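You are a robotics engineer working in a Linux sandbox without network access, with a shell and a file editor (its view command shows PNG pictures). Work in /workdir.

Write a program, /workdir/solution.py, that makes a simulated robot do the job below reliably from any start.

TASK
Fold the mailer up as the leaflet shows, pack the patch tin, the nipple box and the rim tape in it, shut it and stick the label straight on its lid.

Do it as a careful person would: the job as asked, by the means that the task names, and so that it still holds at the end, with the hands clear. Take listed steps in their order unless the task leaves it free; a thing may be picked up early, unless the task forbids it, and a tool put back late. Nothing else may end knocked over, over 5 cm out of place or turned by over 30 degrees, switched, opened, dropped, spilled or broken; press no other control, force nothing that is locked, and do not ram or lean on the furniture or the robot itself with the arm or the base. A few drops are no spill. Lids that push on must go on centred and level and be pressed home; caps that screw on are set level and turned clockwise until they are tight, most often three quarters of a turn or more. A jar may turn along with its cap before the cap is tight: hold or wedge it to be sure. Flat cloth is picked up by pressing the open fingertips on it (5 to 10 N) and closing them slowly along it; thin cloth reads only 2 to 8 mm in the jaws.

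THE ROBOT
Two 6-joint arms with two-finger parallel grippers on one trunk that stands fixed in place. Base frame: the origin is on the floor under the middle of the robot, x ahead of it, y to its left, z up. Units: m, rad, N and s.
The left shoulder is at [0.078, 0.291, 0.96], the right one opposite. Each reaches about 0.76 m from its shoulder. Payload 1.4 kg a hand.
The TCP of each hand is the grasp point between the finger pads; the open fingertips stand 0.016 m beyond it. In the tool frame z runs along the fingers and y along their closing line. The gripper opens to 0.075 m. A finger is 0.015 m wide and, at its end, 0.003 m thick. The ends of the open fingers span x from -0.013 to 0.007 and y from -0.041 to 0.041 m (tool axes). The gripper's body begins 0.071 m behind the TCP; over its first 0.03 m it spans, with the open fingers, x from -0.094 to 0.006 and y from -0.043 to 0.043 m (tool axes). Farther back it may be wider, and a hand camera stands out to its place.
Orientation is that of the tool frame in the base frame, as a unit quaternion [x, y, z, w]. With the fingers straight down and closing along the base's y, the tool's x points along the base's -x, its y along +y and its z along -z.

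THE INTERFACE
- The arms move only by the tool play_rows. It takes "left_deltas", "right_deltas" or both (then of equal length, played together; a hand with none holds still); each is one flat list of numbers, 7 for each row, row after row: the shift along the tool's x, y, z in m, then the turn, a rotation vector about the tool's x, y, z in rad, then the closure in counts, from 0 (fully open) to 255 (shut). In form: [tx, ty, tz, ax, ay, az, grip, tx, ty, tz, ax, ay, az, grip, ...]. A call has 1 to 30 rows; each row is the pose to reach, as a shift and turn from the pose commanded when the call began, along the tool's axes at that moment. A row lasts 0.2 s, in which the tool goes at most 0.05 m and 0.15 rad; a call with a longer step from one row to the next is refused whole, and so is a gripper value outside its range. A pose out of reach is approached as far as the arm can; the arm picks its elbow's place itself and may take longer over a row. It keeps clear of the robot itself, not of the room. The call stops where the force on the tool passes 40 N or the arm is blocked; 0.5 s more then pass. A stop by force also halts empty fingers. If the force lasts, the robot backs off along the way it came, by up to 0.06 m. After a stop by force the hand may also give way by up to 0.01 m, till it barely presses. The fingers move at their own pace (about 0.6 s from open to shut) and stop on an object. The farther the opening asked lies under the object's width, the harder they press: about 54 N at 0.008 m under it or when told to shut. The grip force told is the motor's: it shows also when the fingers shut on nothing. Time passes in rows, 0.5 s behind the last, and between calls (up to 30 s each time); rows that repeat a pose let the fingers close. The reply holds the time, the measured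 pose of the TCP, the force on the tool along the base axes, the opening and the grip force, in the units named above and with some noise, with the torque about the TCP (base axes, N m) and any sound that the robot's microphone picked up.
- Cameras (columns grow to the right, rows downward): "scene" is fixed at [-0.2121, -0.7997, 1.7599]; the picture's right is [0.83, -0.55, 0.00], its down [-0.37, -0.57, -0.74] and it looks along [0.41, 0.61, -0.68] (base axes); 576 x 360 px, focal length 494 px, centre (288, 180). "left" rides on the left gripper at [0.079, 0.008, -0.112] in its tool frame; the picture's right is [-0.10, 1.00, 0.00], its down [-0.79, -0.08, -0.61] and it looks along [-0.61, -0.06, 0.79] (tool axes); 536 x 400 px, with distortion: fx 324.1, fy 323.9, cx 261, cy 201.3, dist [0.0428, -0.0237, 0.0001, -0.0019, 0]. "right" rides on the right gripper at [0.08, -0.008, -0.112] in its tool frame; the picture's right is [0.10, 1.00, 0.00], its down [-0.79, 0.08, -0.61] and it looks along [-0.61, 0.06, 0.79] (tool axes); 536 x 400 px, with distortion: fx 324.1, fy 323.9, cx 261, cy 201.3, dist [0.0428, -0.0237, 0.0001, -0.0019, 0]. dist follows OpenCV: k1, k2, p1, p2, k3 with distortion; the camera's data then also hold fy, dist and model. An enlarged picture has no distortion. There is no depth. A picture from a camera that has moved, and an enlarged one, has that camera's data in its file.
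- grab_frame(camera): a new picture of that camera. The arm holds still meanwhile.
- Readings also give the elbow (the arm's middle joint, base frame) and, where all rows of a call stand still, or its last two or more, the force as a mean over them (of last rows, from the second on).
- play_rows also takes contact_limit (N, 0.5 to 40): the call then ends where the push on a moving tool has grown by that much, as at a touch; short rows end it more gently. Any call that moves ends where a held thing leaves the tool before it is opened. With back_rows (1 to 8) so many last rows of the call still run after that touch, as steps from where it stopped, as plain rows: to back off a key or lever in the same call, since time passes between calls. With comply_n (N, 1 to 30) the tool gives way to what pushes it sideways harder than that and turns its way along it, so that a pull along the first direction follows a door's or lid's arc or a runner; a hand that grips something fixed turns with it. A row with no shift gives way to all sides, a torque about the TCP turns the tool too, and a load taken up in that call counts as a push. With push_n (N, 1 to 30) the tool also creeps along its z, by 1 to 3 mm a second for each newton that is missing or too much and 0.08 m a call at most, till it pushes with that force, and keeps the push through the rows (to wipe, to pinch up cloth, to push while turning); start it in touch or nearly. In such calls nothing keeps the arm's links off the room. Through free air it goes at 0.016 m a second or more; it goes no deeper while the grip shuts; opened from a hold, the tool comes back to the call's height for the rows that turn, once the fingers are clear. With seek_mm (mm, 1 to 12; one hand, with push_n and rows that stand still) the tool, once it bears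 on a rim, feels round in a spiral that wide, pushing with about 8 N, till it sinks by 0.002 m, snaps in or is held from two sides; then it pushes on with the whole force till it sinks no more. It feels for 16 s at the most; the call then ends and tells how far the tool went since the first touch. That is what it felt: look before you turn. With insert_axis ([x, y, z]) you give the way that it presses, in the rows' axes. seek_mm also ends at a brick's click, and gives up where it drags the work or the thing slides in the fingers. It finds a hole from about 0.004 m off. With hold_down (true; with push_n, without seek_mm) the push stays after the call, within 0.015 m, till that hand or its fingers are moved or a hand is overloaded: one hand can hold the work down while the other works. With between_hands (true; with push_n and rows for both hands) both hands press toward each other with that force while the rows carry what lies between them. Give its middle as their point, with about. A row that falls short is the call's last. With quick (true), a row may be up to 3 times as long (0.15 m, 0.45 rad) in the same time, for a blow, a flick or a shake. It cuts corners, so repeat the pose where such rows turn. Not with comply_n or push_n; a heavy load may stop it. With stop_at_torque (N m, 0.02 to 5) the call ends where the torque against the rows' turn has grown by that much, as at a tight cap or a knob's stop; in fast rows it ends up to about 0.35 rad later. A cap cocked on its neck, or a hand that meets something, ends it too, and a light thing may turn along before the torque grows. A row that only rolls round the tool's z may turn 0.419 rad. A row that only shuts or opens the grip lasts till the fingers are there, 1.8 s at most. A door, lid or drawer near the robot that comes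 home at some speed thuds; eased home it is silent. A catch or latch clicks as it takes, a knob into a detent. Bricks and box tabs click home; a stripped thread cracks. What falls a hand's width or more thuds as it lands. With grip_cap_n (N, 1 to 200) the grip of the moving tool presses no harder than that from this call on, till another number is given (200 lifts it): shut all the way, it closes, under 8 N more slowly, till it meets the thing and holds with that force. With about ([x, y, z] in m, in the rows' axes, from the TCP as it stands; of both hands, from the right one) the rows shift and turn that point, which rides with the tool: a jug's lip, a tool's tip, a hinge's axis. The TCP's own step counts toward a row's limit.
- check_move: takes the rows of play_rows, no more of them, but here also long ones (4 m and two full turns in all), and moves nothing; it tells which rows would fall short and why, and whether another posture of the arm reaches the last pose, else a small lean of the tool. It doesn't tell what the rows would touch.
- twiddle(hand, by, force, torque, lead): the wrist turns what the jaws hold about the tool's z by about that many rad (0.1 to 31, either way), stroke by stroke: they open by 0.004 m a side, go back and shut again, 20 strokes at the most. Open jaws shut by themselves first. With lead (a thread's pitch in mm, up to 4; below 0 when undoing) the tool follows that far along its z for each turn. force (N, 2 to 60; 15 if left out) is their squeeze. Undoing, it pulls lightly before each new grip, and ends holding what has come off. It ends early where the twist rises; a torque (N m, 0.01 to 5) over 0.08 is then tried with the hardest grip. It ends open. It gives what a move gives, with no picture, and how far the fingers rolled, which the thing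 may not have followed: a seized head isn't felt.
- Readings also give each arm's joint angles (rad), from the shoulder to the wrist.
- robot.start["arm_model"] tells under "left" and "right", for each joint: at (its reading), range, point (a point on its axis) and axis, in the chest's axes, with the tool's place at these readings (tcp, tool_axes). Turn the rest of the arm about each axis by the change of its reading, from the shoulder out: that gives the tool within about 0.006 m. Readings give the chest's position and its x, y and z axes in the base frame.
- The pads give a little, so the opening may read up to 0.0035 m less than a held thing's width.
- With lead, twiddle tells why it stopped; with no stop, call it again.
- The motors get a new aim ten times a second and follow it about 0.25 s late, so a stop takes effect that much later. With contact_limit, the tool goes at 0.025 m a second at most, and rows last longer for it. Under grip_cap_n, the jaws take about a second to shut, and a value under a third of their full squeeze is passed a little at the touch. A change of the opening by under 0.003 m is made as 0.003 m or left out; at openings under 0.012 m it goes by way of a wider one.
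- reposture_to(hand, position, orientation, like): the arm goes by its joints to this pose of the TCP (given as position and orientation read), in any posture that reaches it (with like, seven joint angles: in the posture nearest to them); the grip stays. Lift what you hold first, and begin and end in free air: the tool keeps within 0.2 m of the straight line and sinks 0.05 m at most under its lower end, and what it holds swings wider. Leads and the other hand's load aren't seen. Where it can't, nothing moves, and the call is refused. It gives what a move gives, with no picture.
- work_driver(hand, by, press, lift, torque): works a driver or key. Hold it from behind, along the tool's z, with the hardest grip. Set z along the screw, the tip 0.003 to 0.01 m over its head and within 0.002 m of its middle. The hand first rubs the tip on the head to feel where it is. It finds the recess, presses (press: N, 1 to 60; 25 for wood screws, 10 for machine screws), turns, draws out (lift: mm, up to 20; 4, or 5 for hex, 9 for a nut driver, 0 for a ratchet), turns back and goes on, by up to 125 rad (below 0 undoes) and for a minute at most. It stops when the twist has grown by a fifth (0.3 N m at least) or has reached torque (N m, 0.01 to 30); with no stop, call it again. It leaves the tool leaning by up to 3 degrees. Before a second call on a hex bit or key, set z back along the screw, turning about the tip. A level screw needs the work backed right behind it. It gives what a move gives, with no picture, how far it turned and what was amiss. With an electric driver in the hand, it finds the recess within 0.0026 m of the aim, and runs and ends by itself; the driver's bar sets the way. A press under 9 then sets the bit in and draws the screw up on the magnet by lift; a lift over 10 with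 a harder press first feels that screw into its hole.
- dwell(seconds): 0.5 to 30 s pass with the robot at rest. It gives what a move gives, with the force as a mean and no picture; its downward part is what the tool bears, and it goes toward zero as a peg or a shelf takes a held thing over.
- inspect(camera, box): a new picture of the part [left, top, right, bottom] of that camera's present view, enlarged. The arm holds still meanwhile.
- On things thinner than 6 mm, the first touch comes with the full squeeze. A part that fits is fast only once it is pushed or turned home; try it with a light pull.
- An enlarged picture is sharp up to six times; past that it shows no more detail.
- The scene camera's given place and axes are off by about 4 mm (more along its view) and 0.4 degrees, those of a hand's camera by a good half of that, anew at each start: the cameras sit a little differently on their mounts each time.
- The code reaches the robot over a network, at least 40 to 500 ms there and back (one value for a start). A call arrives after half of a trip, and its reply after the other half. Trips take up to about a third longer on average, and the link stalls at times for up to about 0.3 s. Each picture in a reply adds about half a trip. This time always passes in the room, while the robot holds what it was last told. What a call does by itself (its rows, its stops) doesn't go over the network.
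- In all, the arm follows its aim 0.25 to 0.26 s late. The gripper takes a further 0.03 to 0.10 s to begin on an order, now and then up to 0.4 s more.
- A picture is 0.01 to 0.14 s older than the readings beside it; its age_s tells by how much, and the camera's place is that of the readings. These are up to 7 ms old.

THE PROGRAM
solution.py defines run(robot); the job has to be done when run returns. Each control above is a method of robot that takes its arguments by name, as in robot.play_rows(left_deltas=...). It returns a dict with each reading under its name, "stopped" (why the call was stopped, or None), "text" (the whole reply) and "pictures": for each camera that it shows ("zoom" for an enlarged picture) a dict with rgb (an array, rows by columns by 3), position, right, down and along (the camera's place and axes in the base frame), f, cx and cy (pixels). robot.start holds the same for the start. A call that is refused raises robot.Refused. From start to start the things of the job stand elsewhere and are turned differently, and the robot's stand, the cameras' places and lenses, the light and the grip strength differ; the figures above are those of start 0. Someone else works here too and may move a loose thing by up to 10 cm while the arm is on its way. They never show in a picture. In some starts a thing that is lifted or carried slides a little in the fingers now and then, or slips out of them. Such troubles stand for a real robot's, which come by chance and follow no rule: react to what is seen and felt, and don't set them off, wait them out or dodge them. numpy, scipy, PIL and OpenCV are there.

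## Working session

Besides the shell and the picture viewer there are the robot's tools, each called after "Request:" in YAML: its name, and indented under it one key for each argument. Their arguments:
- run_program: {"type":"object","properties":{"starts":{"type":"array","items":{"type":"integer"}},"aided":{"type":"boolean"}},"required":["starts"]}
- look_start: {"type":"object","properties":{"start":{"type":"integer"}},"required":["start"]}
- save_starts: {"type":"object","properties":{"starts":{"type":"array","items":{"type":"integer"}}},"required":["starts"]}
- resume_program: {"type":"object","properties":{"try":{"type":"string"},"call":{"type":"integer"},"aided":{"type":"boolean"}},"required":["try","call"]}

Start 0 reads:
time: 0.0
left_position: [0.2933, 0.1595, 0.982]
left_orientation: [0.001, 1.0, 0.003, -0.001]
left_wrist_force: [-0.1, -0.5, -0.2]
left_wrist_torque: [-0.02, 0.02, -0.02]
left_grip_width: 0.0749
left_grasp_force: 0.1
left_joint angles: [0.473, 0.152, 0.0, 1.653, 1.34, 1.576, 0.471]
left_elbow: [0.113, 0.2728, 1.2211]
right_position: [0.3563, -0.4878, 0.9457]
right_orientation: [0.002, 1.0, -0.006, 0.0]
right_wrist_force: [-0.4, 1.3, 0.2]
right_wrist_torque: [0.02, 0.02, 0.03]
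right_grip_width: 0.0749
right_grasp_force: 0.0
right_joint angles: [-0.501, 0.452, 0.0, 1.405, 1.279, 1.581, -0.497]
right_elbow: [0.1792, -0.365, 1.1981]
chest position: [-0.0001, -0.0, 0.9601]
chest axes: [[1.0, 0.0004, 0.0], [-0.0004, 1.0, 0.0], [0.0, 0.0, 1.0]]
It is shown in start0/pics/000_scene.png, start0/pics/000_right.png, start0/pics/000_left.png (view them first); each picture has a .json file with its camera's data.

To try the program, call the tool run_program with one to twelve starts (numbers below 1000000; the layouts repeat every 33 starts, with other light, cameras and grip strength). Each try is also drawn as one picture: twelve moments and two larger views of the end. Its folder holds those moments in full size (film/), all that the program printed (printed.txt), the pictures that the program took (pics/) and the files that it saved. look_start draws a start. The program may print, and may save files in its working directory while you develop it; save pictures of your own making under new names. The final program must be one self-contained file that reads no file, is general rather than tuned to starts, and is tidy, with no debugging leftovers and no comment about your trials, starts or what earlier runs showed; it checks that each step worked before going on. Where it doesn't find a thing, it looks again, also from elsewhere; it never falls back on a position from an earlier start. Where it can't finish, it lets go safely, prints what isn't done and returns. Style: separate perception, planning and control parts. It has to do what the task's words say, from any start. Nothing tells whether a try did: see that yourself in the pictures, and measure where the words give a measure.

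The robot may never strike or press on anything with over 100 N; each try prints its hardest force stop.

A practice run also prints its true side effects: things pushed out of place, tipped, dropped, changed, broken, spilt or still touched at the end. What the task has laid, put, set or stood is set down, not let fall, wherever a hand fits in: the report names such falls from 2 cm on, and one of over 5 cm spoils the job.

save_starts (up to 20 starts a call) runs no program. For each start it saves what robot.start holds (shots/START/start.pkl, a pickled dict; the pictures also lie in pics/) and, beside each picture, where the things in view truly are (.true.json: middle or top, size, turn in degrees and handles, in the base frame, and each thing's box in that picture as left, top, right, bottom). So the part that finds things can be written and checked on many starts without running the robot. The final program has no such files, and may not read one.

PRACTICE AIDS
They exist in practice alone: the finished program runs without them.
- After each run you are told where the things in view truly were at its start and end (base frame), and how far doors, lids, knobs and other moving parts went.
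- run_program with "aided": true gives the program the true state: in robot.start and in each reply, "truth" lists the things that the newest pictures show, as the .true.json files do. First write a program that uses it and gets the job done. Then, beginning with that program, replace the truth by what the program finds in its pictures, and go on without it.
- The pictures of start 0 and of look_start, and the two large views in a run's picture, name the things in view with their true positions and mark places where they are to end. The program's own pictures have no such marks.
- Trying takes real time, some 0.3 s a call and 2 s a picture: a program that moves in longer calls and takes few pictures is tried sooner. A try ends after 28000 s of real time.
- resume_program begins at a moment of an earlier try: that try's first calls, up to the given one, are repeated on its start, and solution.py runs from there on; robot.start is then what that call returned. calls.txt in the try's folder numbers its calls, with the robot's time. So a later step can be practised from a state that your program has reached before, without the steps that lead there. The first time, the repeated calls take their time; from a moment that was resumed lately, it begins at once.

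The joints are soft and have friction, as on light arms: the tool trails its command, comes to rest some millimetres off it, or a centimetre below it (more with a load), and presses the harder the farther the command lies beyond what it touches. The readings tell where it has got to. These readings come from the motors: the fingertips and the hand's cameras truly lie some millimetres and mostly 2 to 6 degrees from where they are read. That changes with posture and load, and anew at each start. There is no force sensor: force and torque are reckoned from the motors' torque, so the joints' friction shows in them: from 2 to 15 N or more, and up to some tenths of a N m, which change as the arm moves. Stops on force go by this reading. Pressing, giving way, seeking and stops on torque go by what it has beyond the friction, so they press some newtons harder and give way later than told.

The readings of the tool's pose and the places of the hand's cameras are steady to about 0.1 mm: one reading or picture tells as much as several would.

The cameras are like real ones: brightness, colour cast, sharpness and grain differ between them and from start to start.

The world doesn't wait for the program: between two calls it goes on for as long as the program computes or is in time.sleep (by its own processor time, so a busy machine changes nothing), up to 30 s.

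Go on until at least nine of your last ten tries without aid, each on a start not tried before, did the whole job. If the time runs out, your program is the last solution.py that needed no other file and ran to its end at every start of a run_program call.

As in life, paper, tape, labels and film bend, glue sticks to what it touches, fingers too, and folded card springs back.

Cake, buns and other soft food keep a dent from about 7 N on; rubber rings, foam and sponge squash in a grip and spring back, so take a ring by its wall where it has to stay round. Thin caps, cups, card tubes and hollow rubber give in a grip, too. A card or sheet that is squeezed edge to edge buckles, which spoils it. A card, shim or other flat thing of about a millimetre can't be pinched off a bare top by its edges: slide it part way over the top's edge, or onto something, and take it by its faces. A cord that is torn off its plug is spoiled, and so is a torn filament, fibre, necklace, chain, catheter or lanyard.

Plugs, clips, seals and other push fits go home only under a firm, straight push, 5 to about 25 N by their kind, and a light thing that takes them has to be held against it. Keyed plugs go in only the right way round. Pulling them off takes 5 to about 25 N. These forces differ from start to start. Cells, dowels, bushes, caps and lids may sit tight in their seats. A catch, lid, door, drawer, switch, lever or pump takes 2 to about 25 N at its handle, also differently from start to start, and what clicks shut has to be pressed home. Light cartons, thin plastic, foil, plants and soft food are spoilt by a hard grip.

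```bash
cd /workdir; ls -laR . | head -50; nproc; free -g; python3 -c "import sys; print(sys.version)"; pip list 2>/dev/null | head -50
```

```text
.:
total 16
drwxr-xr-x  4 agent agent 4096 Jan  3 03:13 .
drwxr-xr-x 22 root  root  4096 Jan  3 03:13 ..
drwxr-xr-x  2 agent agent 4096 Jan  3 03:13 pics
drwxr-xr-x  3 agent agent 4096 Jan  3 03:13 start0

./pics:
total 8
drwxr-xr-x 2 agent agent 4096 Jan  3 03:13 .
drwxr-xr-x 4 agent agent 4096 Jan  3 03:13 ..

./start0:
total 12
drwxr-xr-x 3 agent agent 4096 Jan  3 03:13 .
drwxr-xr-x 4 agent agent 4096 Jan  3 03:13 ..
drwxr-xr-x 2 agent agent 4096 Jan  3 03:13 pics

./start0/pics:
total 952
drwxr-xr-x 2 agent agent   4096 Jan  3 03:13 .
drwxr-xr-x 3 agent agent   4096 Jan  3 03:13 ..
-rw-r--r-- 1 agent agent    277 Jan  1  1970 000_left.json
-rw-r--r-- 1 agent agent 319326 Jan  1  1970 000_left.png
-rw-r--r-- 1 agent agent    276 Jan  1  1970 000_right.json
-rw-r--r-- 1 agent agent 280450 Jan  1  1970 000_right.png
-rw-r--r-- 1 agent agent    199 Jan  1  1970 000_scene.json
-rw-r--r-- 1 agent agent 348732 Jan  1  1970 000_scene.png
2
               total        used        free      shared  buff/cache   available
Mem:               3           0           3           0           0           3
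Swap:              0           0           0
3.13.15 (main, Aug  5 2026, 12:25:43) [GCC 15.3.0]
```

View /workdir/start0/pics/000_scene.png

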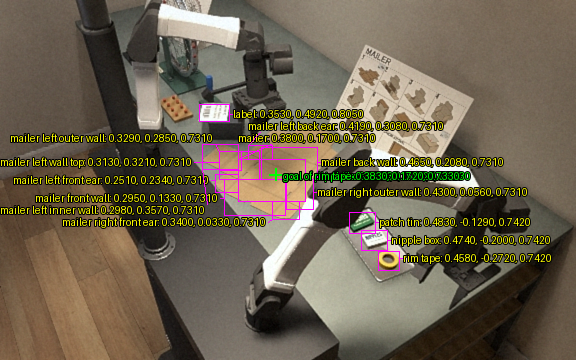

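View /workdir/start0/pics/000_right.png

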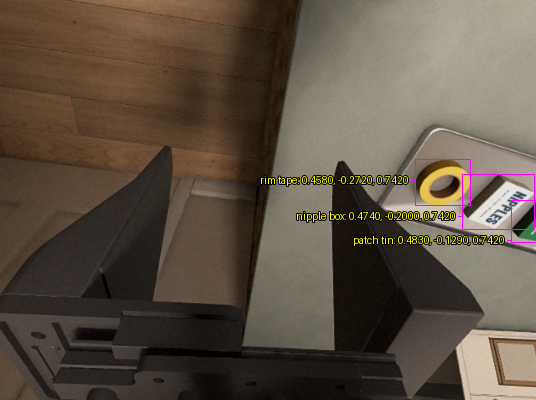

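View /workdir/start0/pics/000_left.png

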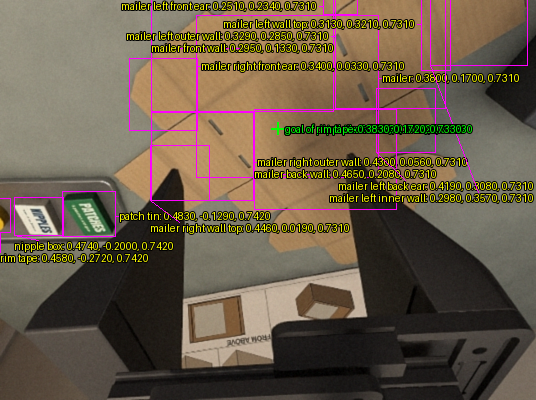

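Request:
save_starts:
  starts: [0,1,2,3,4,5,6,7,8,9,10,11,12,13,14,15,16,17,18,19]

```text
shots/0: start.pkl, pics/000_scene.true.json, pics/000_right.true.json, pics/000_left.true.json
shots/1: start.pkl, pics/000_scene.true.json, pics/000_right.true.json, pics/000_left.true.json
shots/2: start.pkl, pics/000_scene.true.json, pics/000_right.true.json, pics/000_left.true.json
shots/3: start.pkl, pics/000_scene.true.json, pics/000_right.true.json, pics/000_left.true.json
shots/4: start.pkl, pics/000_scene.true.json, pics/000_right.true.json, pics/000_left.true.json
shots/5: start.pkl, pics/000_scene.true.json, pics/000_right.true.json, pics/000_left.true.json
shots/6: start.pkl, pics/000_scene.true.json, pics/000_right.true.json, pics/000_left.true.json
shots/7: start.pkl, pics/000_scene.true.json, pics/000_right.true.json, pics/000_left.true.json
shots/8: start.pkl, pics/000_scene.true.json, pics/000_right.true.json, pics/000_left.true.json
shots/9: start.pkl, pics/000_scene.true.json, pics/000_right.true.json, pics/000_left.true.json
shots/10: start.pkl, pics/000_scene.true.json, pics/000_right.true.json, pics/000_left.true.json
shots/11: start.pkl, pics/000_scene.true.json, pics/000_right.true.json, pics/000_left.true.json
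shots/12: start.pkl, pics/000_scene.true.json, pics/000_right.true.json, pics/000_left.true.json
shots/13: start.pkl, pics/000_scene.true.json, pics/000_right.true.json, pics/000_left.true.json
shots/14: start.pkl, pics/000_scene.true.json, pics/000_right.true.json, pics/000_left.true.json
shots/15: start.pkl, pics/000_scene.true.json, pics/000_right.true.json, pics/000_left.true.json
shots/16: start.pkl, pics/000_scene.true.json, pics/000_right.true.json, pics/000_left.true.json
shots/17: start.pkl, pics/000_scene.true.json, pics/000_right.true.json, pics/000_left.true.json
shots/18: start.pkl, pics/000_scene.true.json, pics/000_right.true.json, pics/000_left.true.json
shots/19: start.pkl, pics/000_scene.true.json, pics/000_right.true.json, pics/000_left.true.json
```

```bash
cd /workdir; cat start0/pics/*.json; python3 -c "
import numpy, scipy, cv2, PIL
print(numpy.__version__, scipy.__version__, cv2.__version__, PIL.__version__)
try:
    import matplotlib; print('mpl')
except Exception as e: print(e)
try:
    import mujoco; print('mujoco')
except Exception as e: print(e)
"
```

```text
{"position": [0.2136, 0.1662, 1.0949], "right": [0.0996, 0.995, 0.0058], "down": [0.7886, -0.0824, 0.6093], "along": [0.6068, -0.0561, -0.7929], "f": 324.1, "cx": 261.0, "cy": 201.3, "fy": 323.9, "dist": [0.0428, -0.0237, 0.0001, -0.0019, 0], "model": "radial", "age_s": 0.032}{"position": [0.2766, -0.4937, 1.058], "right": [-0.0941, 0.9955, -0.0124], "down": [0.7873, 0.082, 0.6111], "along": [0.6094, 0.0477, -0.7914], "f": 324.1, "cx": 261.0, "cy": 201.3, "fy": 323.9, "dist": [0.0428, -0.0237, 0.0001, -0.0019, 0], "model": "radial", "age_s": 0.04}{"position": [-0.2121, -0.7997, 1.7599], "right": [0.8347, -0.5507, 0.0], "down": [-0.3731, -0.5656, -0.7355], "along": [0.405, 0.6139, -0.6775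], "f": 494.5, "cx": 288.0, "cy": 180.0, "age_s": 0.083}2.3.5 1.16.1 4.12.0 12.3.0
No module named 'matplotlib'
mujoco
```

```bash
cd /workdir; ls shots/0 shots/0/pics; python3 -c "
import json
d=json.load(open('shots/0/pics/000_scene.true.json'))
for t in (d if isinstance(d,list) else d.get('things',d)): print(t)
"
python3 -c "
import pickle
s=pickle.load(open('shots/0/start.pkl','rb'))
for k,v in s.items():
    if k!='pictures': print(k,':',v)
"
```

```text
shots/0:
pics
start.pkl

shots/0/pics:
000_left.json
000_left.png
000_left.true.json
000_right.json
000_right.png
000_right.true.json
000_scene.json
000_scene.png
000_scene.true.json
{'name': 'mailer', 'centre': [0.38, 0.17, 0.731], 'size': [0.176, 0.113, 0.003], 'yaw': -66.0, 'tilt': 0, 'foot_top_z': [0.73, 0.733], 'box': [238, 159, 305, 201]}
{'name': 'patch tin', 'centre': [0.483, -0.129, 0.742], 'size': [0.07, 0.042, 0.016], 'yaw': -5.0, 'tilt': 0, 'foot_top_z': [0.734, 0.75], 'box': [349, 212, 375, 233]}
{'name': 'mailer inside', 'top': [0.383, 0.172, 0.733], 'size': [0.132, 0.086], 'yaw': -66.0}
{'name': 'nipple box', 'centre': [0.474, -0.2, 0.742], 'size': [0.058, 0.04, 0.017], 'yaw': -14.0, 'tilt': 0, 'foot_top_z': [0.734, 0.751], 'box': [361, 230, 387, 250]}
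{'name': 'rim tape', 'centre': [0.458, -0.272, 0.742], 'size': [0.052, 0.052, 0.016], 'yaw': -9.0, 'tilt': 0, 'foot_top_z': [0.734, 0.75], 'box': [378, 251, 399, 270]}
{'name': 'label', 'centre': [0.353, 0.492, 0.805], 'size': [0.1, 0.092, 0.0], 'yaw': -124.0, 'tilt': 0, 'foot_top_z': [0.804, 0.806], 'box': [199, 104, 229, 121]}
{'name': 'mailer front wall', 'centre': [0.295, 0.133, 0.731], 'moves': 'turns', 'axis': [-0.4, 0.92, 0.0], 'pivot': [0.328, 0.148, 0.731], 'now': 0.0, 'shut_open': [90.0, 0.0], 'box': [224, 179, 285, 215]}
{'name': 'mailer left front ear', 'centre': [0.251, 0.234, 0.731], 'handles': [[0.247, 0.254, 0.731]], 'moves': 'turns', 'axis': [0.92, 0.4, 0.0], 'pivot': [0.26, 0.21, 0.731], 'now': -0.0, 'shut_open': [90.0, 0.0], 'box': [215, 174, 238, 192]}
{'name': 'mailer right front ear', 'centre': [0.34, 0.033, 0.731], 'handles': [[0.351, 0.016, 0.731]], 'moves': 'turns', 'axis': [-0.92, -0.4, 0.0], 'pivot': [0.328, 0.055, 0.731], 'now': -0.0, 'shut_open': [90.0, 0.0], 'box': [272, 201, 299, 219]}
{'name': 'mailer left outer wall', 'centre': [0.329, 0.285, 0.731], 'moves': 'turns', 'axis': [0.92, 0.4, 0.0], 'pivot': [0.344, 0.251, 0.731], 'now': -0.0, 'shut_open': [90.0, 0.0], 'box': [219, 151, 259, 179]}
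{'name': 'mailer left wall top', 'centre': [0.313, 0.321, 0.731], 'moves': 'turns', 'axis': [0.92, 0.4, 0.0], 'pivot': [0.315, 0.318, 0.731], 'now': 0.0, 'shut_open': [90.0, 0.0], 'box': [219, 151, 241, 170]}
{'name': 'mailer right outer wall', 'centre': [0.43, 0.056, 0.731], 'moves': 'turns', 'axis': [-0.92, -0.4, 0.0], 'pivot': [0.415, 0.089, 0.731], 'now': -0.0, 'shut_open': [90.0, 0.0], 'box': [286, 179, 313, 209]}
{'name': 'mailer back wall', 'centre': [0.465, 0.208, 0.731], 'moves': 'turns', 'axis': [0.4, -0.92, 0.0], 'pivot': [0.431, 0.193, 0.731], 'now': -0.0, 'shut_open': [90.0, 0.0], 'box': [261, 147, 317, 179]}
{'name': 'mailer left back ear', 'centre': [0.419, 0.308, 0.731], 'handles': [[0.408, 0.324, 0.731]], 'moves': 'turns', 'axis': [0.92, 0.4, 0.0], 'pivot': [0.431, 0.286, 0.731], 'now': 0.0, 'shut_open': [90.0, 0.0], 'box': [248, 145, 272, 159]}
{'name': 'mailer left inner wall', 'centre': [0.298, 0.357, 0.731], 'handles': [[0.286, 0.383, 0.731]], 'moves': 'turns', 'axis': [0.92, 0.4, 0.0], 'pivot': [0.312, 0.324, 0.731], 'now': 0.0, 'shut_open': [90.0, 0.0], 'box': [202, 144, 238, 169]}
{'name': 'mailer right wall top', 'centre': [0.446, 0.019, 0.731], 'moves': 'turns', 'axis': [-0.92, -0.4, 0.0], 'pivot': [0.444, 0.022, 0.731], 'now': 0.0, 'shut_open': [90.0, 0.0]}
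stopped : None
text : time: 0.0
left_position: [0.2933, 0.1595, 0.982]
left_orientation: [0.001, 1.0, 0.003, -0.001]
left_wrist_force: [-0.1, -0.5, -0.2]
left_wrist_torque: [-0.02, 0.02, -0.02]
left_grip_width: 0.0749
left_grasp_force: 0.1
left_joint angles: [0.473, 0.152, 0.0, 1.653, 1.34, 1.576, 0.471]
left_elbow: [0.113, 0.2728, 1.2211]
right_position: [0.3563, -0.4878, 0.9457]
right_orientation: [0.002, 1.0, -0.006, 0.0]
right_wrist_force: [-0.4, 1.3, 0.2]
right_wrist_torque: [0.02, 0.02, 0.03]
right_grip_width: 0.0749
right_grasp_force: 0.0
right_joint angles: [-0.501, 0.452, 0.0, 1.405, 1.279, 1.581, -0.497]
right_elbow: [0.1792, -0.365, 1.1981]
chest position: [-0.0001, -0.0, 0.9601]
chest axes: [[1.0, 0.0004, 0.0], [-0.0004, 1.0, 0.0], [0.0, 0.0, 1.0]]
time : 0.0
left_position : [0.2933, 0.1595, 0.982]
left_orientation : [0.001, 1.0, 0.003, -0.001]
left_wrist_force : [-0.1, -0.5, -0.2]
left_wrist_torque : [-0.02, 0.02, -0.02]
left_grip_width : 0.0749
left_grasp_force : 0.1
left_joint angles : [0.473, 0.152, 0.0, 1.653, 1.34, 1.576, 0.471]
left_elbow : [0.113, 0.2728, 1.2211]
right_position : [0.3563, -0.4878, 0.9457]
right_orientation : [0.002, 1.0, -0.006, 0.0]
right_wrist_force : [-0.4, 1.3, 0.2]
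right_wrist_torque : [0.02, 0.02, 0.03]
right_grip_width : 0.0749
right_grasp_force : 0.0
right_joint angles : [-0.501, 0.452, 0.0, 1.405, 1.279, 1.581, -0.497]
right_elbow : [0.1792, -0.365, 1.1981]
chest position : [-0.0001, -0.0, 0.9601]
chest axes : [[1.0, 0.0004, 0.0], [-0.0004, 1.0, 0.0], [0.0, 0.0, 1.0]]
arm_model : {'left': {'at': [0.47229, 0.15202, 0.0, 1.6537, 1.34129, 1.57586, 0.47072], 'range': [[-2.58309, 3.01942], [-1.53589, 2.05949], [0.0, 0.0], [0.03491, 3.05433], [-1.53589, 1.53589], [0.03491, 3.10669], [-2.05949, 2.05949]], 'point': [[0.06, 0.3, -0.0409], [0.0778, 0.2909, 0.0], [0.0778, 0.2909, 0.0], [0.1134, 0.2727, 0.261], [0.338, 0.158, 0.2623], [0.3729, 0.1402, 0.1881], [0.3376, 0.1584, 0.153]], 'axis': [[0.0, 0.0, -1.0], [0.4549, 0.8905, 0.0], [0.0, 0.0, 0.0], [0.4549, 0.8905, 0.0], [0.4549, 0.8905, 0.0], [0.8905, -0.4549, -0.0053], [0.0025, -0.0069, 1.0]], 'slides': [False, False, False, False, False, False, False], 'tcp': [0.2933, 0.1594, 0.0221], 'tool_axes': [[-1.0, 0.0016, 0.0025], [0.0016, 1.0, 0.0069], [-0.0025, 0.0069, -1.0]]}, 'right': {'at': [-0.50039, 0.45134, 0.0, 1.40516, 1.27898, 1.58092, -0.49742], 'range': [[-2.58309, 3.01942], [-1.53589, 2.05949], [0.0, 0.0], [0.03491, 3.05433], [-1.53589, 1.53589], [0.03491, 3.10669], [-2.05949, 2.05949]], 'point': [[0.06, -0.3, -0.0409], [0.0776, -0.3096, 0.0], [0.0776, -0.3096, 0.0], [0.1786, -0.3648, 0.2376], [0.3997, -0.4857, 0.2261], [0.4347, -0.5049, 0.1523], [0.4001, -0.4864, 0.1168]], 'axis': [[0.0, 0.0, 1.0], [0.4798, 0.8774, 0.0], [0.0, 0.0, 0.0], [0.4798, 0.8774, 0.0], [0.4798, 0.8774, 0.0], [-0.8773, 0.4798, -0.0061], [0.0005, -0.0117, -0.9999]], 'slides': [False, False, False, False, False, False, False], 'tcp': [0.3561, -0.4878, -0.0142], 'tool_axes': [[-1.0, 0.003, -0.0005], [0.003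, 0.9999, -0.0117], [0.0005, -0.0117, -0.9999]]}}
```

```bash
cd /workdir; mkdir -p v; python3 -c "
import cv2
im=cv2.imread('shots/0/pics/000_scene.png')
cv2.imwrite('v/a.png',cv2.resize(im,None,fx=3,fy=3,interpolation=cv2.INTER_CUBIC))
"
```

```text
(no output)
```

View /workdir/v/a.png

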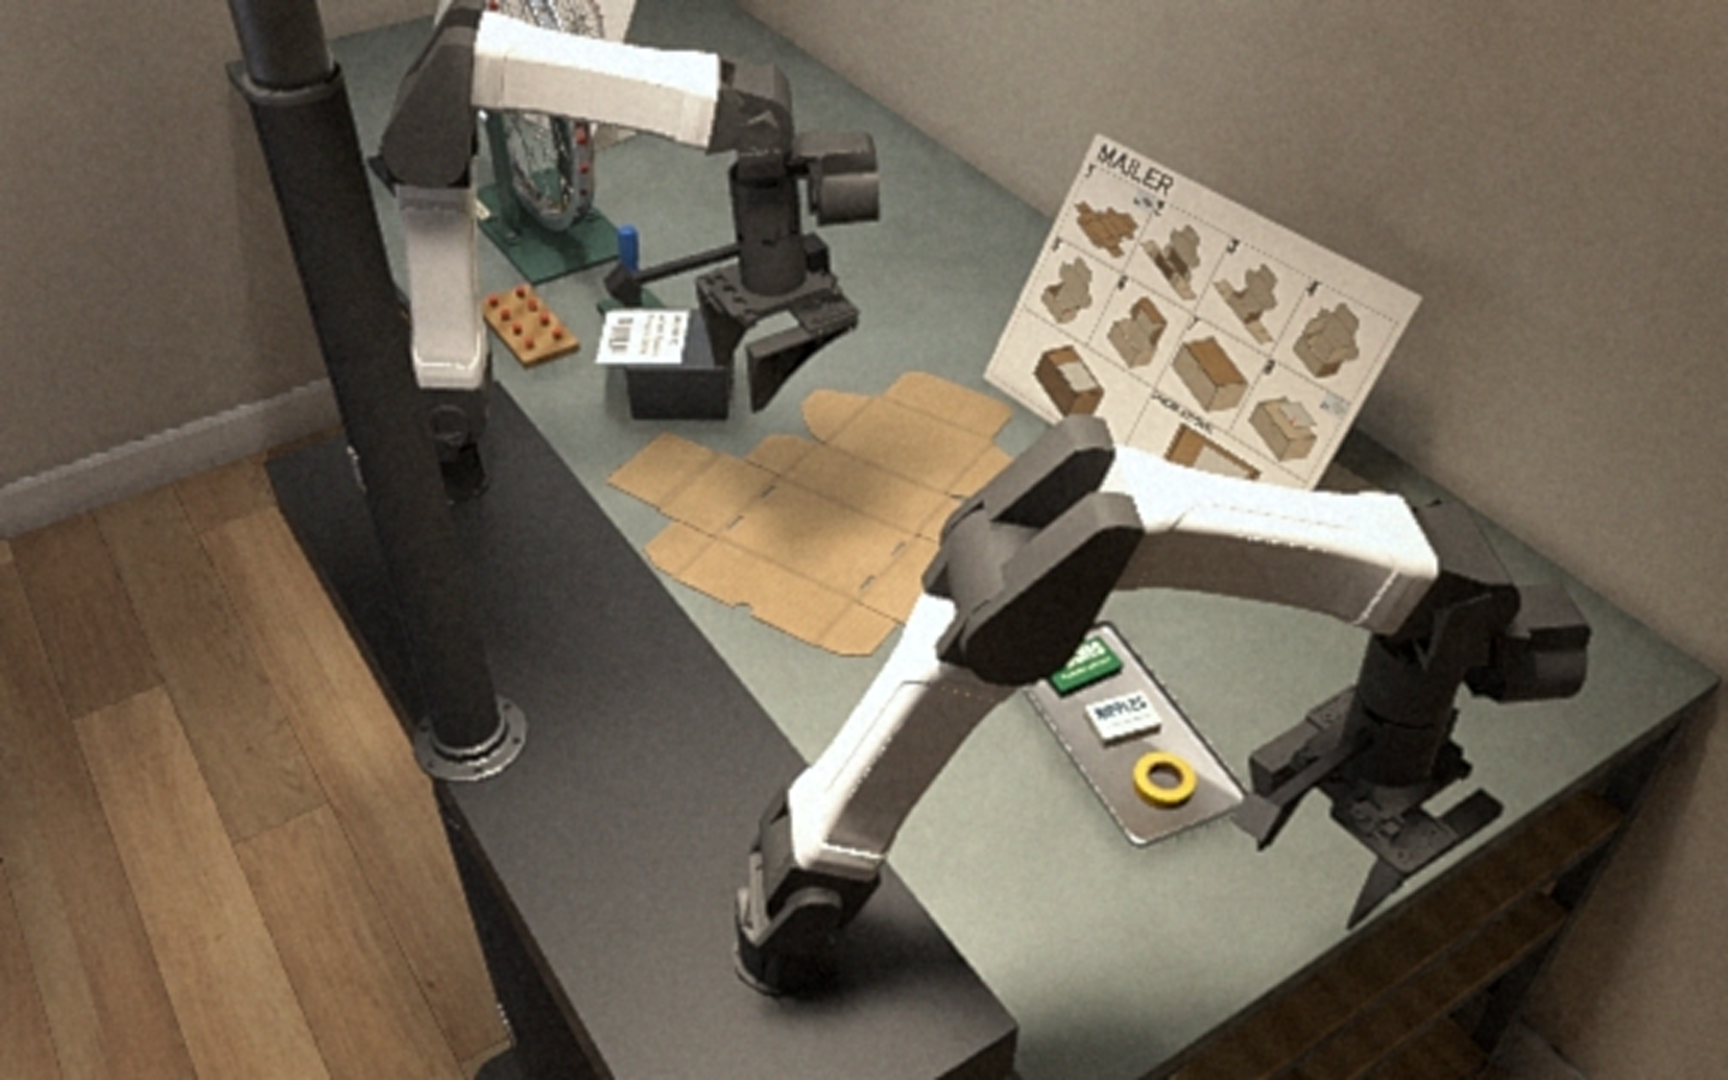

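View /workdir/v/a.png

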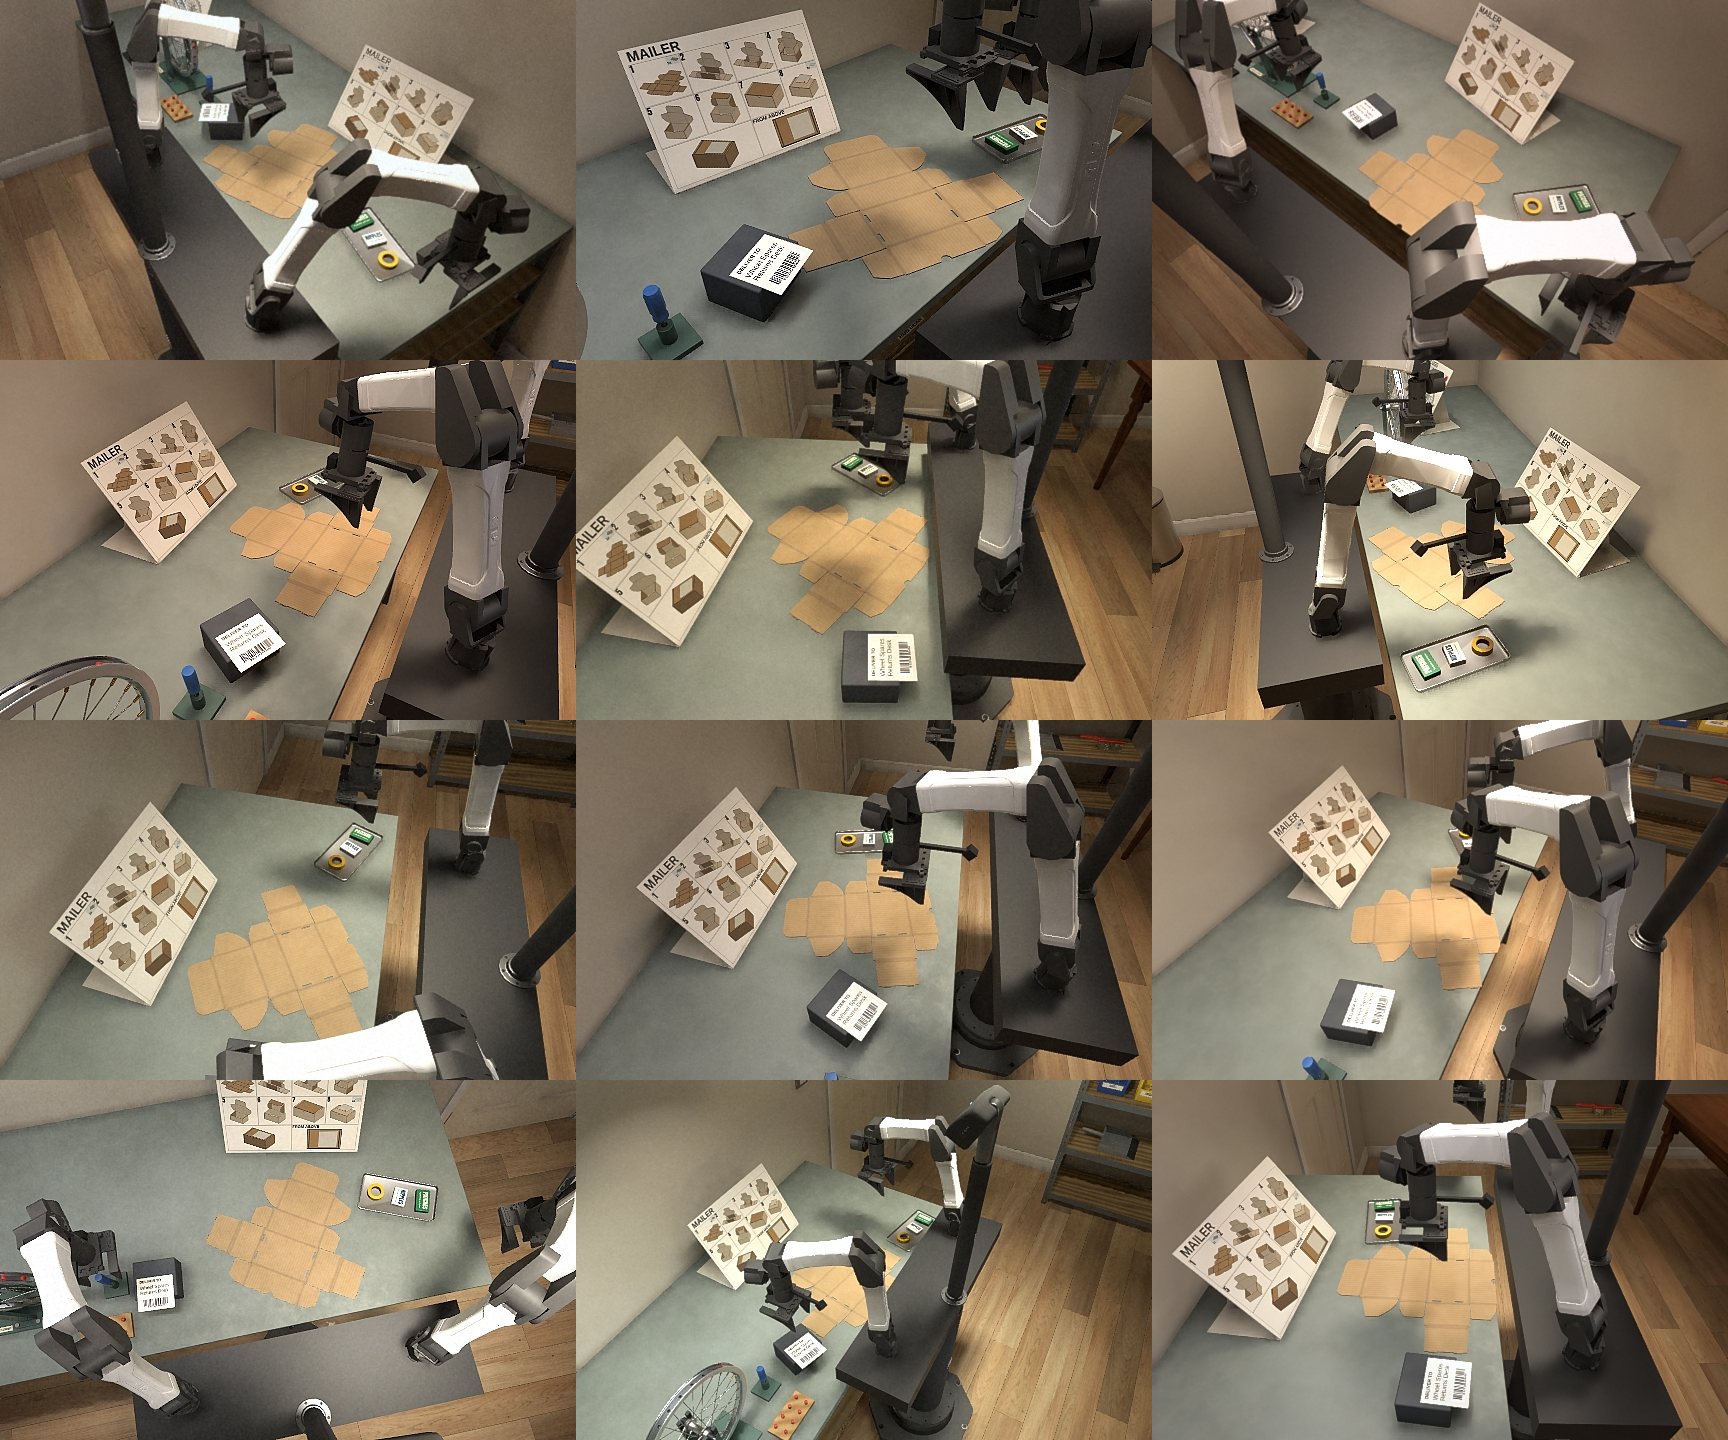

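Request:
save_starts:
  starts: [20,21,22,23,24,25,26,27,28,29,30,31,32]

```text
shots/20: start.pkl, pics/000_scene.true.json, pics/000_right.true.json, pics/000_left.true.json
shots/21: start.pkl, pics/000_scene.true.json, pics/000_right.true.json, pics/000_left.true.json
shots/22: start.pkl, pics/000_scene.true.json, pics/000_right.true.json, pics/000_left.true.json
shots/23: start.pkl, pics/000_scene.true.json, pics/000_right.true.json, pics/000_left.true.json
shots/24: start.pkl, pics/000_scene.true.json, pics/000_right.true.json, pics/000_left.true.json
shots/25: start.pkl, pics/000_scene.true.json, pics/000_right.true.json, pics/000_left.true.json
shots/26: start.pkl, pics/000_scene.true.json, pics/000_right.true.json, pics/000_left.true.json
shots/27: start.pkl, pics/000_scene.true.json, pics/000_right.true.json, pics/000_left.true.json
shots/28: start.pkl, pics/000_scene.true.json, pics/000_right.true.json, pics/000_left.true.json
shots/29: start.pkl, pics/000_scene.true.json, pics/000_right.true.json, pics/000_left.true.json
shots/30: start.pkl, pics/000_scene.true.json, pics/000_right.true.json, pics/000_left.true.json
shots/31: start.pkl, pics/000_scene.true.json, pics/000_right.true.json, pics/000_left.true.json
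shots/32: start.pkl, pics/000_scene.true.json, pics/000_right.true.json, pics/000_left.true.json
```

```bash
cd /workdir; cat > solution.py <<'EOF'
import json, cv2, numpy as np
def run(robot):
    for t in robot.start.get("truth", []): print(t)
    for box in ([40,10,270,190],[50,50,130,110],[100,35,180,95],[160,25,250,85],[70,90,160,140],[150,65,250,115],[90,125,170,180],[170,100,260,155],[200,120,460,290],[110,210,250,330]):
        r = robot.inspect(camera="scene", box=box)
        p = r["pictures"]["zoom"]
        print(box, p["rgb"].shape, {k: v for k, v in p.items() if k != "rgb"}, r["time"] if "time" in r else None)
    print(r["text"])
    print([m for m in dir(robot) if not m.startswith('_')])
EOF
```

```text
(no output)
```

Request:
run_program:
  starts: [1]
  aided: true

```text
start 1: the program ran to its end; ended at 1 s after 10 calls; force stops 0; side effects: none; picture: runs/003_start1/film.png
truly, at the start (base frame, m): mailer middle [0.398, 0.161, 0.731], turned -109.0 degrees; patch tin middle [0.415, -0.182, 0.742], turned -10.0 degrees; mailer inside top [0.402, 0.16, 0.733], turned -109.0 degrees; nipple box middle [0.399, -0.252, 0.742], turned -19.0 degrees; rim tape middle [0.377, -0.323, 0.742], turned -14.0 degrees; label middle [0.426, 0.468, 0.805], turned -68.0 degrees; mailer right inner wall middle [0.331, -0.031, 0.731], turned to 0.0 degrees (shut 90.0, open 0.0); mailer right wall top middle [0.344, 0.006, 0.731], turned to 0.0 degrees (shut 90.0, open 0.0); mailer right outer wall middle [0.357, 0.043, 0.731], turned to -0.0 degrees (shut 90.0, open 0.0); spares tray middle [0.397, -0.254, 0.736], turned -14.0 degrees; mailer right back ear middle [0.448, 0.027, 0.731], turned to 0.0 degrees (shut 90.0, open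 0.0); mailer front wall middle [0.31, 0.192, 0.731], turned to 0.0 degrees (shut 90.0, open 0.0); mailer right front ear middle [0.275, 0.088, 0.731], turned to -0.0 degrees (shut 90.0, open 0.0); mailer left front ear middle [0.348, 0.296, 0.731], turned to -0.0 degrees (shut 90.0, open 0.0); mailer right lid wing middle [0.537, 0.003, 0.731], turned to 0.0 degrees (shut 90.0, open 0.0); mailer left outer wall middle [0.439, 0.28, 0.731], turned to -0.0 degrees (shut 90.0, open 0.0)
truly, at the end (base frame, m): mailer middle [0.398, 0.161, 0.731], turned -109.0 degrees; patch tin middle [0.415, -0.182, 0.742], turned -10.0 degrees; mailer inside top [0.402, 0.16, 0.733], turned -109.0 degrees; nipple box middle [0.399, -0.252, 0.742], turned -19.0 degrees; rim tape middle [0.377, -0.323, 0.742], turned -14.0 degrees; label middle [0.426, 0.468, 0.805], turned -68.0 degrees; mailer right inner wall middle [0.331, -0.031, 0.731], turned to 0.0 degrees (shut 90.0, open 0.0); mailer right wall top middle [0.344, 0.006, 0.731], turned to 0.0 degrees (shut 90.0, open 0.0); mailer right outer wall middle [0.357, 0.043, 0.731], turned to -0.0 degrees (shut 90.0, open 0.0); spares tray middle [0.397, -0.254, 0.736], turned -14.0 degrees; mailer right back ear middle [0.448, 0.027, 0.731], turned to 0.0 degrees (shut 90.0, open 0.0); mailer front wall middle [0.31, 0.192, 0.731], turned to 0.0 degrees (shut 90.0, open 0.0); mailer right front ear middle [0.275, 0.088, 0.731], turned to -0.0 degrees (shut 90.0, open 0.0); mailer left front ear middle [0.348, 0.296, 0.731], turned to -0.0 degrees (shut 90.0, open 0.0); mailer right lid wing middle [0.537, 0.003, 0.731], turned to 0.0 degrees (shut 90.0, open 0.0); mailer left outer wall middle [0.439, 0.28, 0.731], turned to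 -0.0 degrees (shut 90.0, open 0.0)
truly, parts that move: mailer right inner wall turns from 90 (shut) to 0 (open) degrees: 0 at the start, 0 to 0 on the way, 0 at the end; mailer right wall top turns from 90 (shut) to 0 (open) degrees: 0 at the start, 0 to 0 on the way, 0 at the end; mailer right outer wall turns from 90 (shut) to 0 (open) degrees: -0 at the start, -0 to -0 on the way, -0 at the end; mailer right back ear turns from 90 (shut) to 0 (open) degrees: 0 at the start, 0 to 0 on the way, 0 at the end; mailer front wall turns from 90 (shut) to 0 (open) degrees: 0 at the start, 0 to 0 on the way, 0 at the end; mailer right front ear turns from 90 (shut) to 0 (open) degrees: -0 at the start, -0 to -0 on the way, -0 at the end; mailer left front ear turns from 90 (shut) to 0 (open) degrees: -0 at the start, -0 to -0 on the way, -0 at the end; mailer right lid wing turns from 90 (shut) to 0 (open) degrees: 0 at the start, 0 to 0 on the way, 0 at the end
0.7491,  1.3814]), 'right': array([-0.7002, -0.7139,  0.    ]), 'down': array([-0.4331,  0.4248, -0.795 ]), 'along': array([ 0.5676, -0.5567, -0.6066]), 'f': 2967.3, 'cx': 1476.0, 'cy': 780.0, 'age_s': 0.052} None
[100, 35, 180, 95] (360, 576, 3) {'position': array([-0.0581,  0.7491,  1.3814]), 'right': array([-0.7002, -0.7139,  0.    ]), 'down': array([-0.4331,  0.4248, -0.795 ]), 'along': array([ 0.5676, -0.5567, -0.6066]), 'f': 2967.3, 'cx': 1176.0, 'cy': 870.0, 'age_s': 0.052} None
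[160, 25, 250, 85] (360, 576, 3) {'position': array([-0.0581,  0.7491,  1.3814]), 'right': array([-0.7002, -0.7139,  0.    ]), 'down': array([-0.4331,  0.4248, -0.795 ]), 'along': array([ 0.5676, -0.5567, -0.6066]), 'f': 2967.3, 'cx': 786.0, 'cy': 930.0, 'age_s': 0.028} None
[70, 90, 160, 140] (360, 576, 3) {'position': array([-0.0581,  0.7491,  1.3814]), 'right': array([-0.7002, -0.7139,  0.    ]), 'down': array([-0.4331,  0.4248, -0.795 ]), 'along': array([ 0.5676, -0.5567, -0.6066]), 'f': 3165.1, 'cx': 1395.2, 'cy': 596.0, 'age_s': 0.037} None
[150, 65, 250, 115] (360, 576, 3) {'position': array([-0.0581,  0.7491,  1.3814]), 'right': array([-0.7002, -0.7139,  0.    ]), 'down': array([-0.4331,  0.4248, -0.795 ]), 'along': array([ 0.5676, -0.5567, -0.6066]), 'f': 2848.6, 'cx': 794.9, 'cy': 698.4, 'age_s': 0.037} None
[90, 125, 170, 180] (360, 576, 3) {'position': array([-0.0581,  0.7491,  1.3814]), 'right': array([-0.7002, -0.7139,  0.    ]), 'down': array([-0.4331,  0.4248, -0.795 ]), 'along': array([ 0.5676, -0.5567, -0.6066]), 'f': 3237.0, 'cx': 1322.2, 'cy': 360.0, 'age_s': 0.037} None
[170, 100, 260, 155] (360, 576, 3) {'position': array([-0.0581,  0.7491,  1.3814]), 'right': array([-0.7002, -0.7139,  0.    ]), 'down': array([-0.4331,  0.4248, -0.795 ]), 'along': array([ 0.5676, -0.5567, -0.6066]), 'f': 3165.1, 'cx': 755.2, 'cy': 516.0, 'age_s': 0.023} None
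[200, 120, 460, 290] (360, 576, 3) {'position': array([-0.0581,  0.7491,  1.3814]), 'right': array([-0.7002, -0.7139,  0.    ]), 'down': array([-0.4331,  0.4248, -0.795 ]), 'along': array([ 0.5676, -0.5567, -0.6066]), 'f': 1047.3, 'cx': 199.1, 'cy': 127.1, 'age_s': 0.032} None
[110, 210, 250, 330] (360, 576, 3) {'position': array([-0.0581,  0.7491,  1.3814]), 'right': array([-0.7002, -0.7139,  0.    ]), 'down': array([-0.4331,  0.4248, -0.795 ]), 'along': array([ 0.5676, -0.5567, -0.6066]), 'f': 1483.6, 'cx': 612.0, 'cy': -90.0, 'age_s': 0.042} None
3.00 times; it has an f, cx and cy of its own
['Refused', 'start']
```

```bash
cd /workdir; ls -R runs/003_start1 | head -60; cat runs/003_start1/printed.txt | head -30 | cut -c1-330; python3 -c "
import cv2, numpy as np,glob
f=sorted(glob.glob('runs/003_start1/pics/*zoom*.png'))
ims=[cv2.imread(x) for x in f[:9]]
rows=[np.hstack(ims[i:i+3]) for i in range(0,9,3)]
cv2.imwrite('v/a.png',np.vstack(rows))
"
```

```text
runs/003_start1:
calls.txt
film
film.png
pics
printed.txt
solution.py

runs/003_start1/film:
00_0s.png
01_0s.png
02_0s.png
03_0s.png
04_0s.png
05_0s.png
06_1s.png
07_1s.png
08_1s.png
09_1s.png
10_1s.png
11_1s.png

runs/003_start1/pics:
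000_left.json
000_left.png
000_right.json
000_right.png
000_scene.json
000_scene.png
001_zoom.json
001_zoom.png
002_zoom.json
002_zoom.png
003_zoom.json
003_zoom.png
004_zoom.json
004_zoom.png
005_zoom.json
005_zoom.png
006_zoom.json
006_zoom.png
007_zoom.json
007_zoom.png
008_zoom.json
008_zoom.png
009_zoom.json
009_zoom.png
010_zoom.json
010_zoom.png
{'name': 'mailer', 'centre': [0.398, 0.161, 0.731], 'size': [0.176, 0.113, 0.003], 'yaw': -109.0, 'tilt': 0, 'foot_top_z': [0.73, 0.733]}
{'name': 'patch tin', 'centre': [0.415, -0.182, 0.742], 'size': [0.07, 0.042, 0.016], 'yaw': -10.0, 'tilt': 0, 'foot_top_z': [0.734, 0.75]}
{'name': 'mailer inside', 'top': [0.402, 0.16, 0.733], 'size': [0.132, 0.086], 'yaw': -109.0}
{'name': 'nipple box', 'centre': [0.399, -0.252, 0.742], 'size': [0.058, 0.04, 0.017], 'yaw': -19.0, 'tilt': 0, 'foot_top_z': [0.734, 0.751]}
{'name': 'rim tape', 'centre': [0.377, -0.323, 0.742], 'size': [0.052, 0.052, 0.016], 'yaw': -14.0, 'tilt': 0, 'foot_top_z': [0.734, 0.75]}
{'name': 'label', 'centre': [0.426, 0.468, 0.805], 'size': [0.1, 0.092, 0.0], 'yaw': -68.0, 'tilt': 0, 'foot_top_z': [0.804, 0.806]}
{'name': 'mailer right inner wall', 'centre': [0.331, -0.031, 0.731], 'handles': [[0.321, -0.058, 0.731]], 'moves': 'turns', 'axis': [-0.94, 0.33, 0.0], 'pivot': [0.342, 0.003, 0.731], 'now': 0.0, 'shut_open': [90.0, 0.0]}
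{'name': 'mailer right wall top', 'centre': [0.344, 0.006, 0.731], 'moves': 'turns', 'axis': [-0.94, 0.33, 0.0], 'pivot': [0.345, 0.009, 0.731], 'now': 0.0, 'shut_open': [90.0, 0.0]}
{'name': 'mailer right outer wall', 'centre': [0.357, 0.043, 0.731], 'moves': 'turns', 'axis': [-0.94, 0.33, 0.0], 'pivot': [0.369, 0.078, 0.731], 'now': -0.0, 'shut_open': [90.0, 0.0]}
{'name': 'spares tray', 'centre': [0.397, -0.254, 0.736], 'size': [0.12, 0.24, 0.012], 'yaw': -14.0, 'tilt': 0, 'foot_top_z': [0.73, 0.742]}
{'name': 'mailer right back ear', 'centre': [0.448, 0.027, 0.731], 'handles': [[0.438, 0.01, 0.731]], 'moves': 'turns', 'axis': [-0.94, 0.33, 0.0], 'pivot': [0.458, 0.05, 0.731], 'now': 0.0, 'shut_open': [90.0, 0.0]}
{'name': 'mailer front wall', 'centre': [0.31, 0.192, 0.731], 'moves': 'turns', 'axis': [0.33, 0.94, 0.0], 'pivot': [0.344, 0.18, 0.731], 'now': 0.0, 'shut_open': [90.0, 0.0]}
{'name': 'mailer right front ear', 'centre': [0.275, 0.088, 0.731], 'handles': [[0.272, 0.068, 0.731]], 'moves': 'turns', 'axis': [-0.94, 0.33, 0.0], 'pivot': [0.281, 0.112, 0.731], 'now': -0.0, 'shut_open': [90.0, 0.0]}
{'name': 'mailer left front ear', 'centre': [0.348, 0.296, 0.731], 'handles': [[0.358, 0.313, 0.731]], 'moves': 'turns', 'axis': [0.94, -0.33, 0.0], 'pivot': [0.337, 0.272, 0.731], 'now': -0.0, 'shut_open': [90.0, 0.0]}
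{'name': 'mailer right lid wing', 'centre': [0.537, 0.003, 0.731], 'handles': [[0.538, -0.028, 0.731]], 'moves': 'turns', 'axis': [-0.94, 0.33, 0.0], 'pivot': [0.545, 0.029, 0.731], 'now': 0.0, 'shut_open': [90.0, 0.0]}
{'name': 'mailer left outer wall', 'centre': [0.439, 0.28, 0.731], 'moves': 'turns', 'axis': [0.94, -0.33, 0.0], 'pivot': [0.427, 0.245, 0.731], 'now': -0.0, 'shut_open': [90.0, 0.0]}
[40, 10, 270, 190] (360, 576, 3) {'position': array([-0.0581,  0.7491,  1.3814]), 'right': array([-0.7002, -0.7139,  0.    ]), 'down': array([-0.4331,  0.4248, -0.795 ]), 'along': array([ 0.5676, -0.5567, -0.6066]), 'f': 989.1, 'cx': 554.0, 'cy': 340.0, 'age_s': 0.042} None
[50, 50, 130, 110] (360, 576, 3) {'position': array([-0.0581,  0.7491,  1.3814]), 'right': array([-0.7002, -0.7139,  0.    ]), 'down': array([-0.4331,  0.4248, -0.795 ]), 'along': array([ 0.5676, -0.5567, -0.6066]), 'f': 2967.3, 'cx': 1476.0, 'cy': 780.0, 'age_s': 0.052} None
[100, 35, 180, 95] (360, 576, 3) {'position': array([-0.0581,  0.7491,  1.3814]), 'right': array([-0.7002, -0.7139,  0.    ]), 'down': array([-0.4331,  0.4248, -0.795 ]), 'along': array([ 0.5676, -0.5567, -0.6066]), 'f': 2967.3, 'cx': 1176.0, 'cy': 870.0, 'age_s': 0.052} None
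[160, 25, 250, 85] (360, 576, 3) {'position': array([-0.0581,  0.7491,  1.3814]), 'right': array([-0.7002, -0.7139,  0.    ]), 'down': array([-0.4331,  0.4248, -0.795 ]), 'along': array([ 0.5676, -0.5567, -0.6066]), 'f': 2967.3, 'cx': 786.0, 'cy': 930.0, 'age_s': 0.028} None
[70, 90, 160, 140] (360, 576, 3) {'position': array([-0.0581,  0.7491,  1.3814]), 'right': array([-0.7002, -0.7139,  0.    ]), 'down': array([-0.4331,  0.4248, -0.795 ]), 'along': array([ 0.5676, -0.5567, -0.6066]), 'f': 3165.1, 'cx': 1395.2, 'cy': 596.0, 'age_s': 0.037} None
[150, 65, 250, 115] (360, 576, 3) {'position': array([-0.0581,  0.7491,  1.3814]), 'right': array([-0.7002, -0.7139,  0.    ]), 'down': array([-0.4331,  0.4248, -0.795 ]), 'along': array([ 0.5676, -0.5567, -0.6066]), 'f': 2848.6, 'cx': 794.9, 'cy': 698.4, 'age_s': 0.037} None
[90, 125, 170, 180] (360, 576, 3) {'position': array([-0.0581,  0.7491,  1.3814]), 'right': array([-0.7002, -0.7139,  0.    ]), 'down': array([-0.4331,  0.4248, -0.795 ]), 'along': array([ 0.5676, -0.5567, -0.6066]), 'f': 3237.0, 'cx': 1322.2, 'cy': 360.0, 'age_s': 0.037} None
[170, 100, 260, 155] (360, 576, 3) {'position': array([-0.0581,  0.7491,  1.3814]), 'right': array([-0.7002, -0.7139,  0.    ]), 'down': array([-0.4331,  0.4248, -0.795 ]), 'along': array([ 0.5676, -0.5567, -0.6066]), 'f': 3165.1, 'cx': 755.2, 'cy': 516.0, 'age_s': 0.023} None
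[200, 120, 460, 290] (360, 576, 3) {'position': array([-0.0581,  0.7491,  1.3814]), 'right': array([-0.7002, -0.7139,  0.    ]), 'down': array([-0.4331,  0.4248, -0.795 ]), 'along': array([ 0.5676, -0.5567, -0.6066]), 'f': 1047.3, 'cx': 199.1, 'cy': 127.1, 'age_s': 0.032} None
[110, 210, 250, 330] (360, 576, 3) {'position': array([-0.0581,  0.7491,  1.3814]), 'right': array([-0.7002, -0.7139,  0.    ]), 'down': array([-0.4331,  0.4248, -0.795 ]), 'along': array([ 0.5676, -0.5567, -0.6066]), 'f': 1483.6, 'cx': 612.0, 'cy': -90.0, 'age_s': 0.042} None
3.00 times; it has an f, cx and cy of its own
['Refused', 'start']
```

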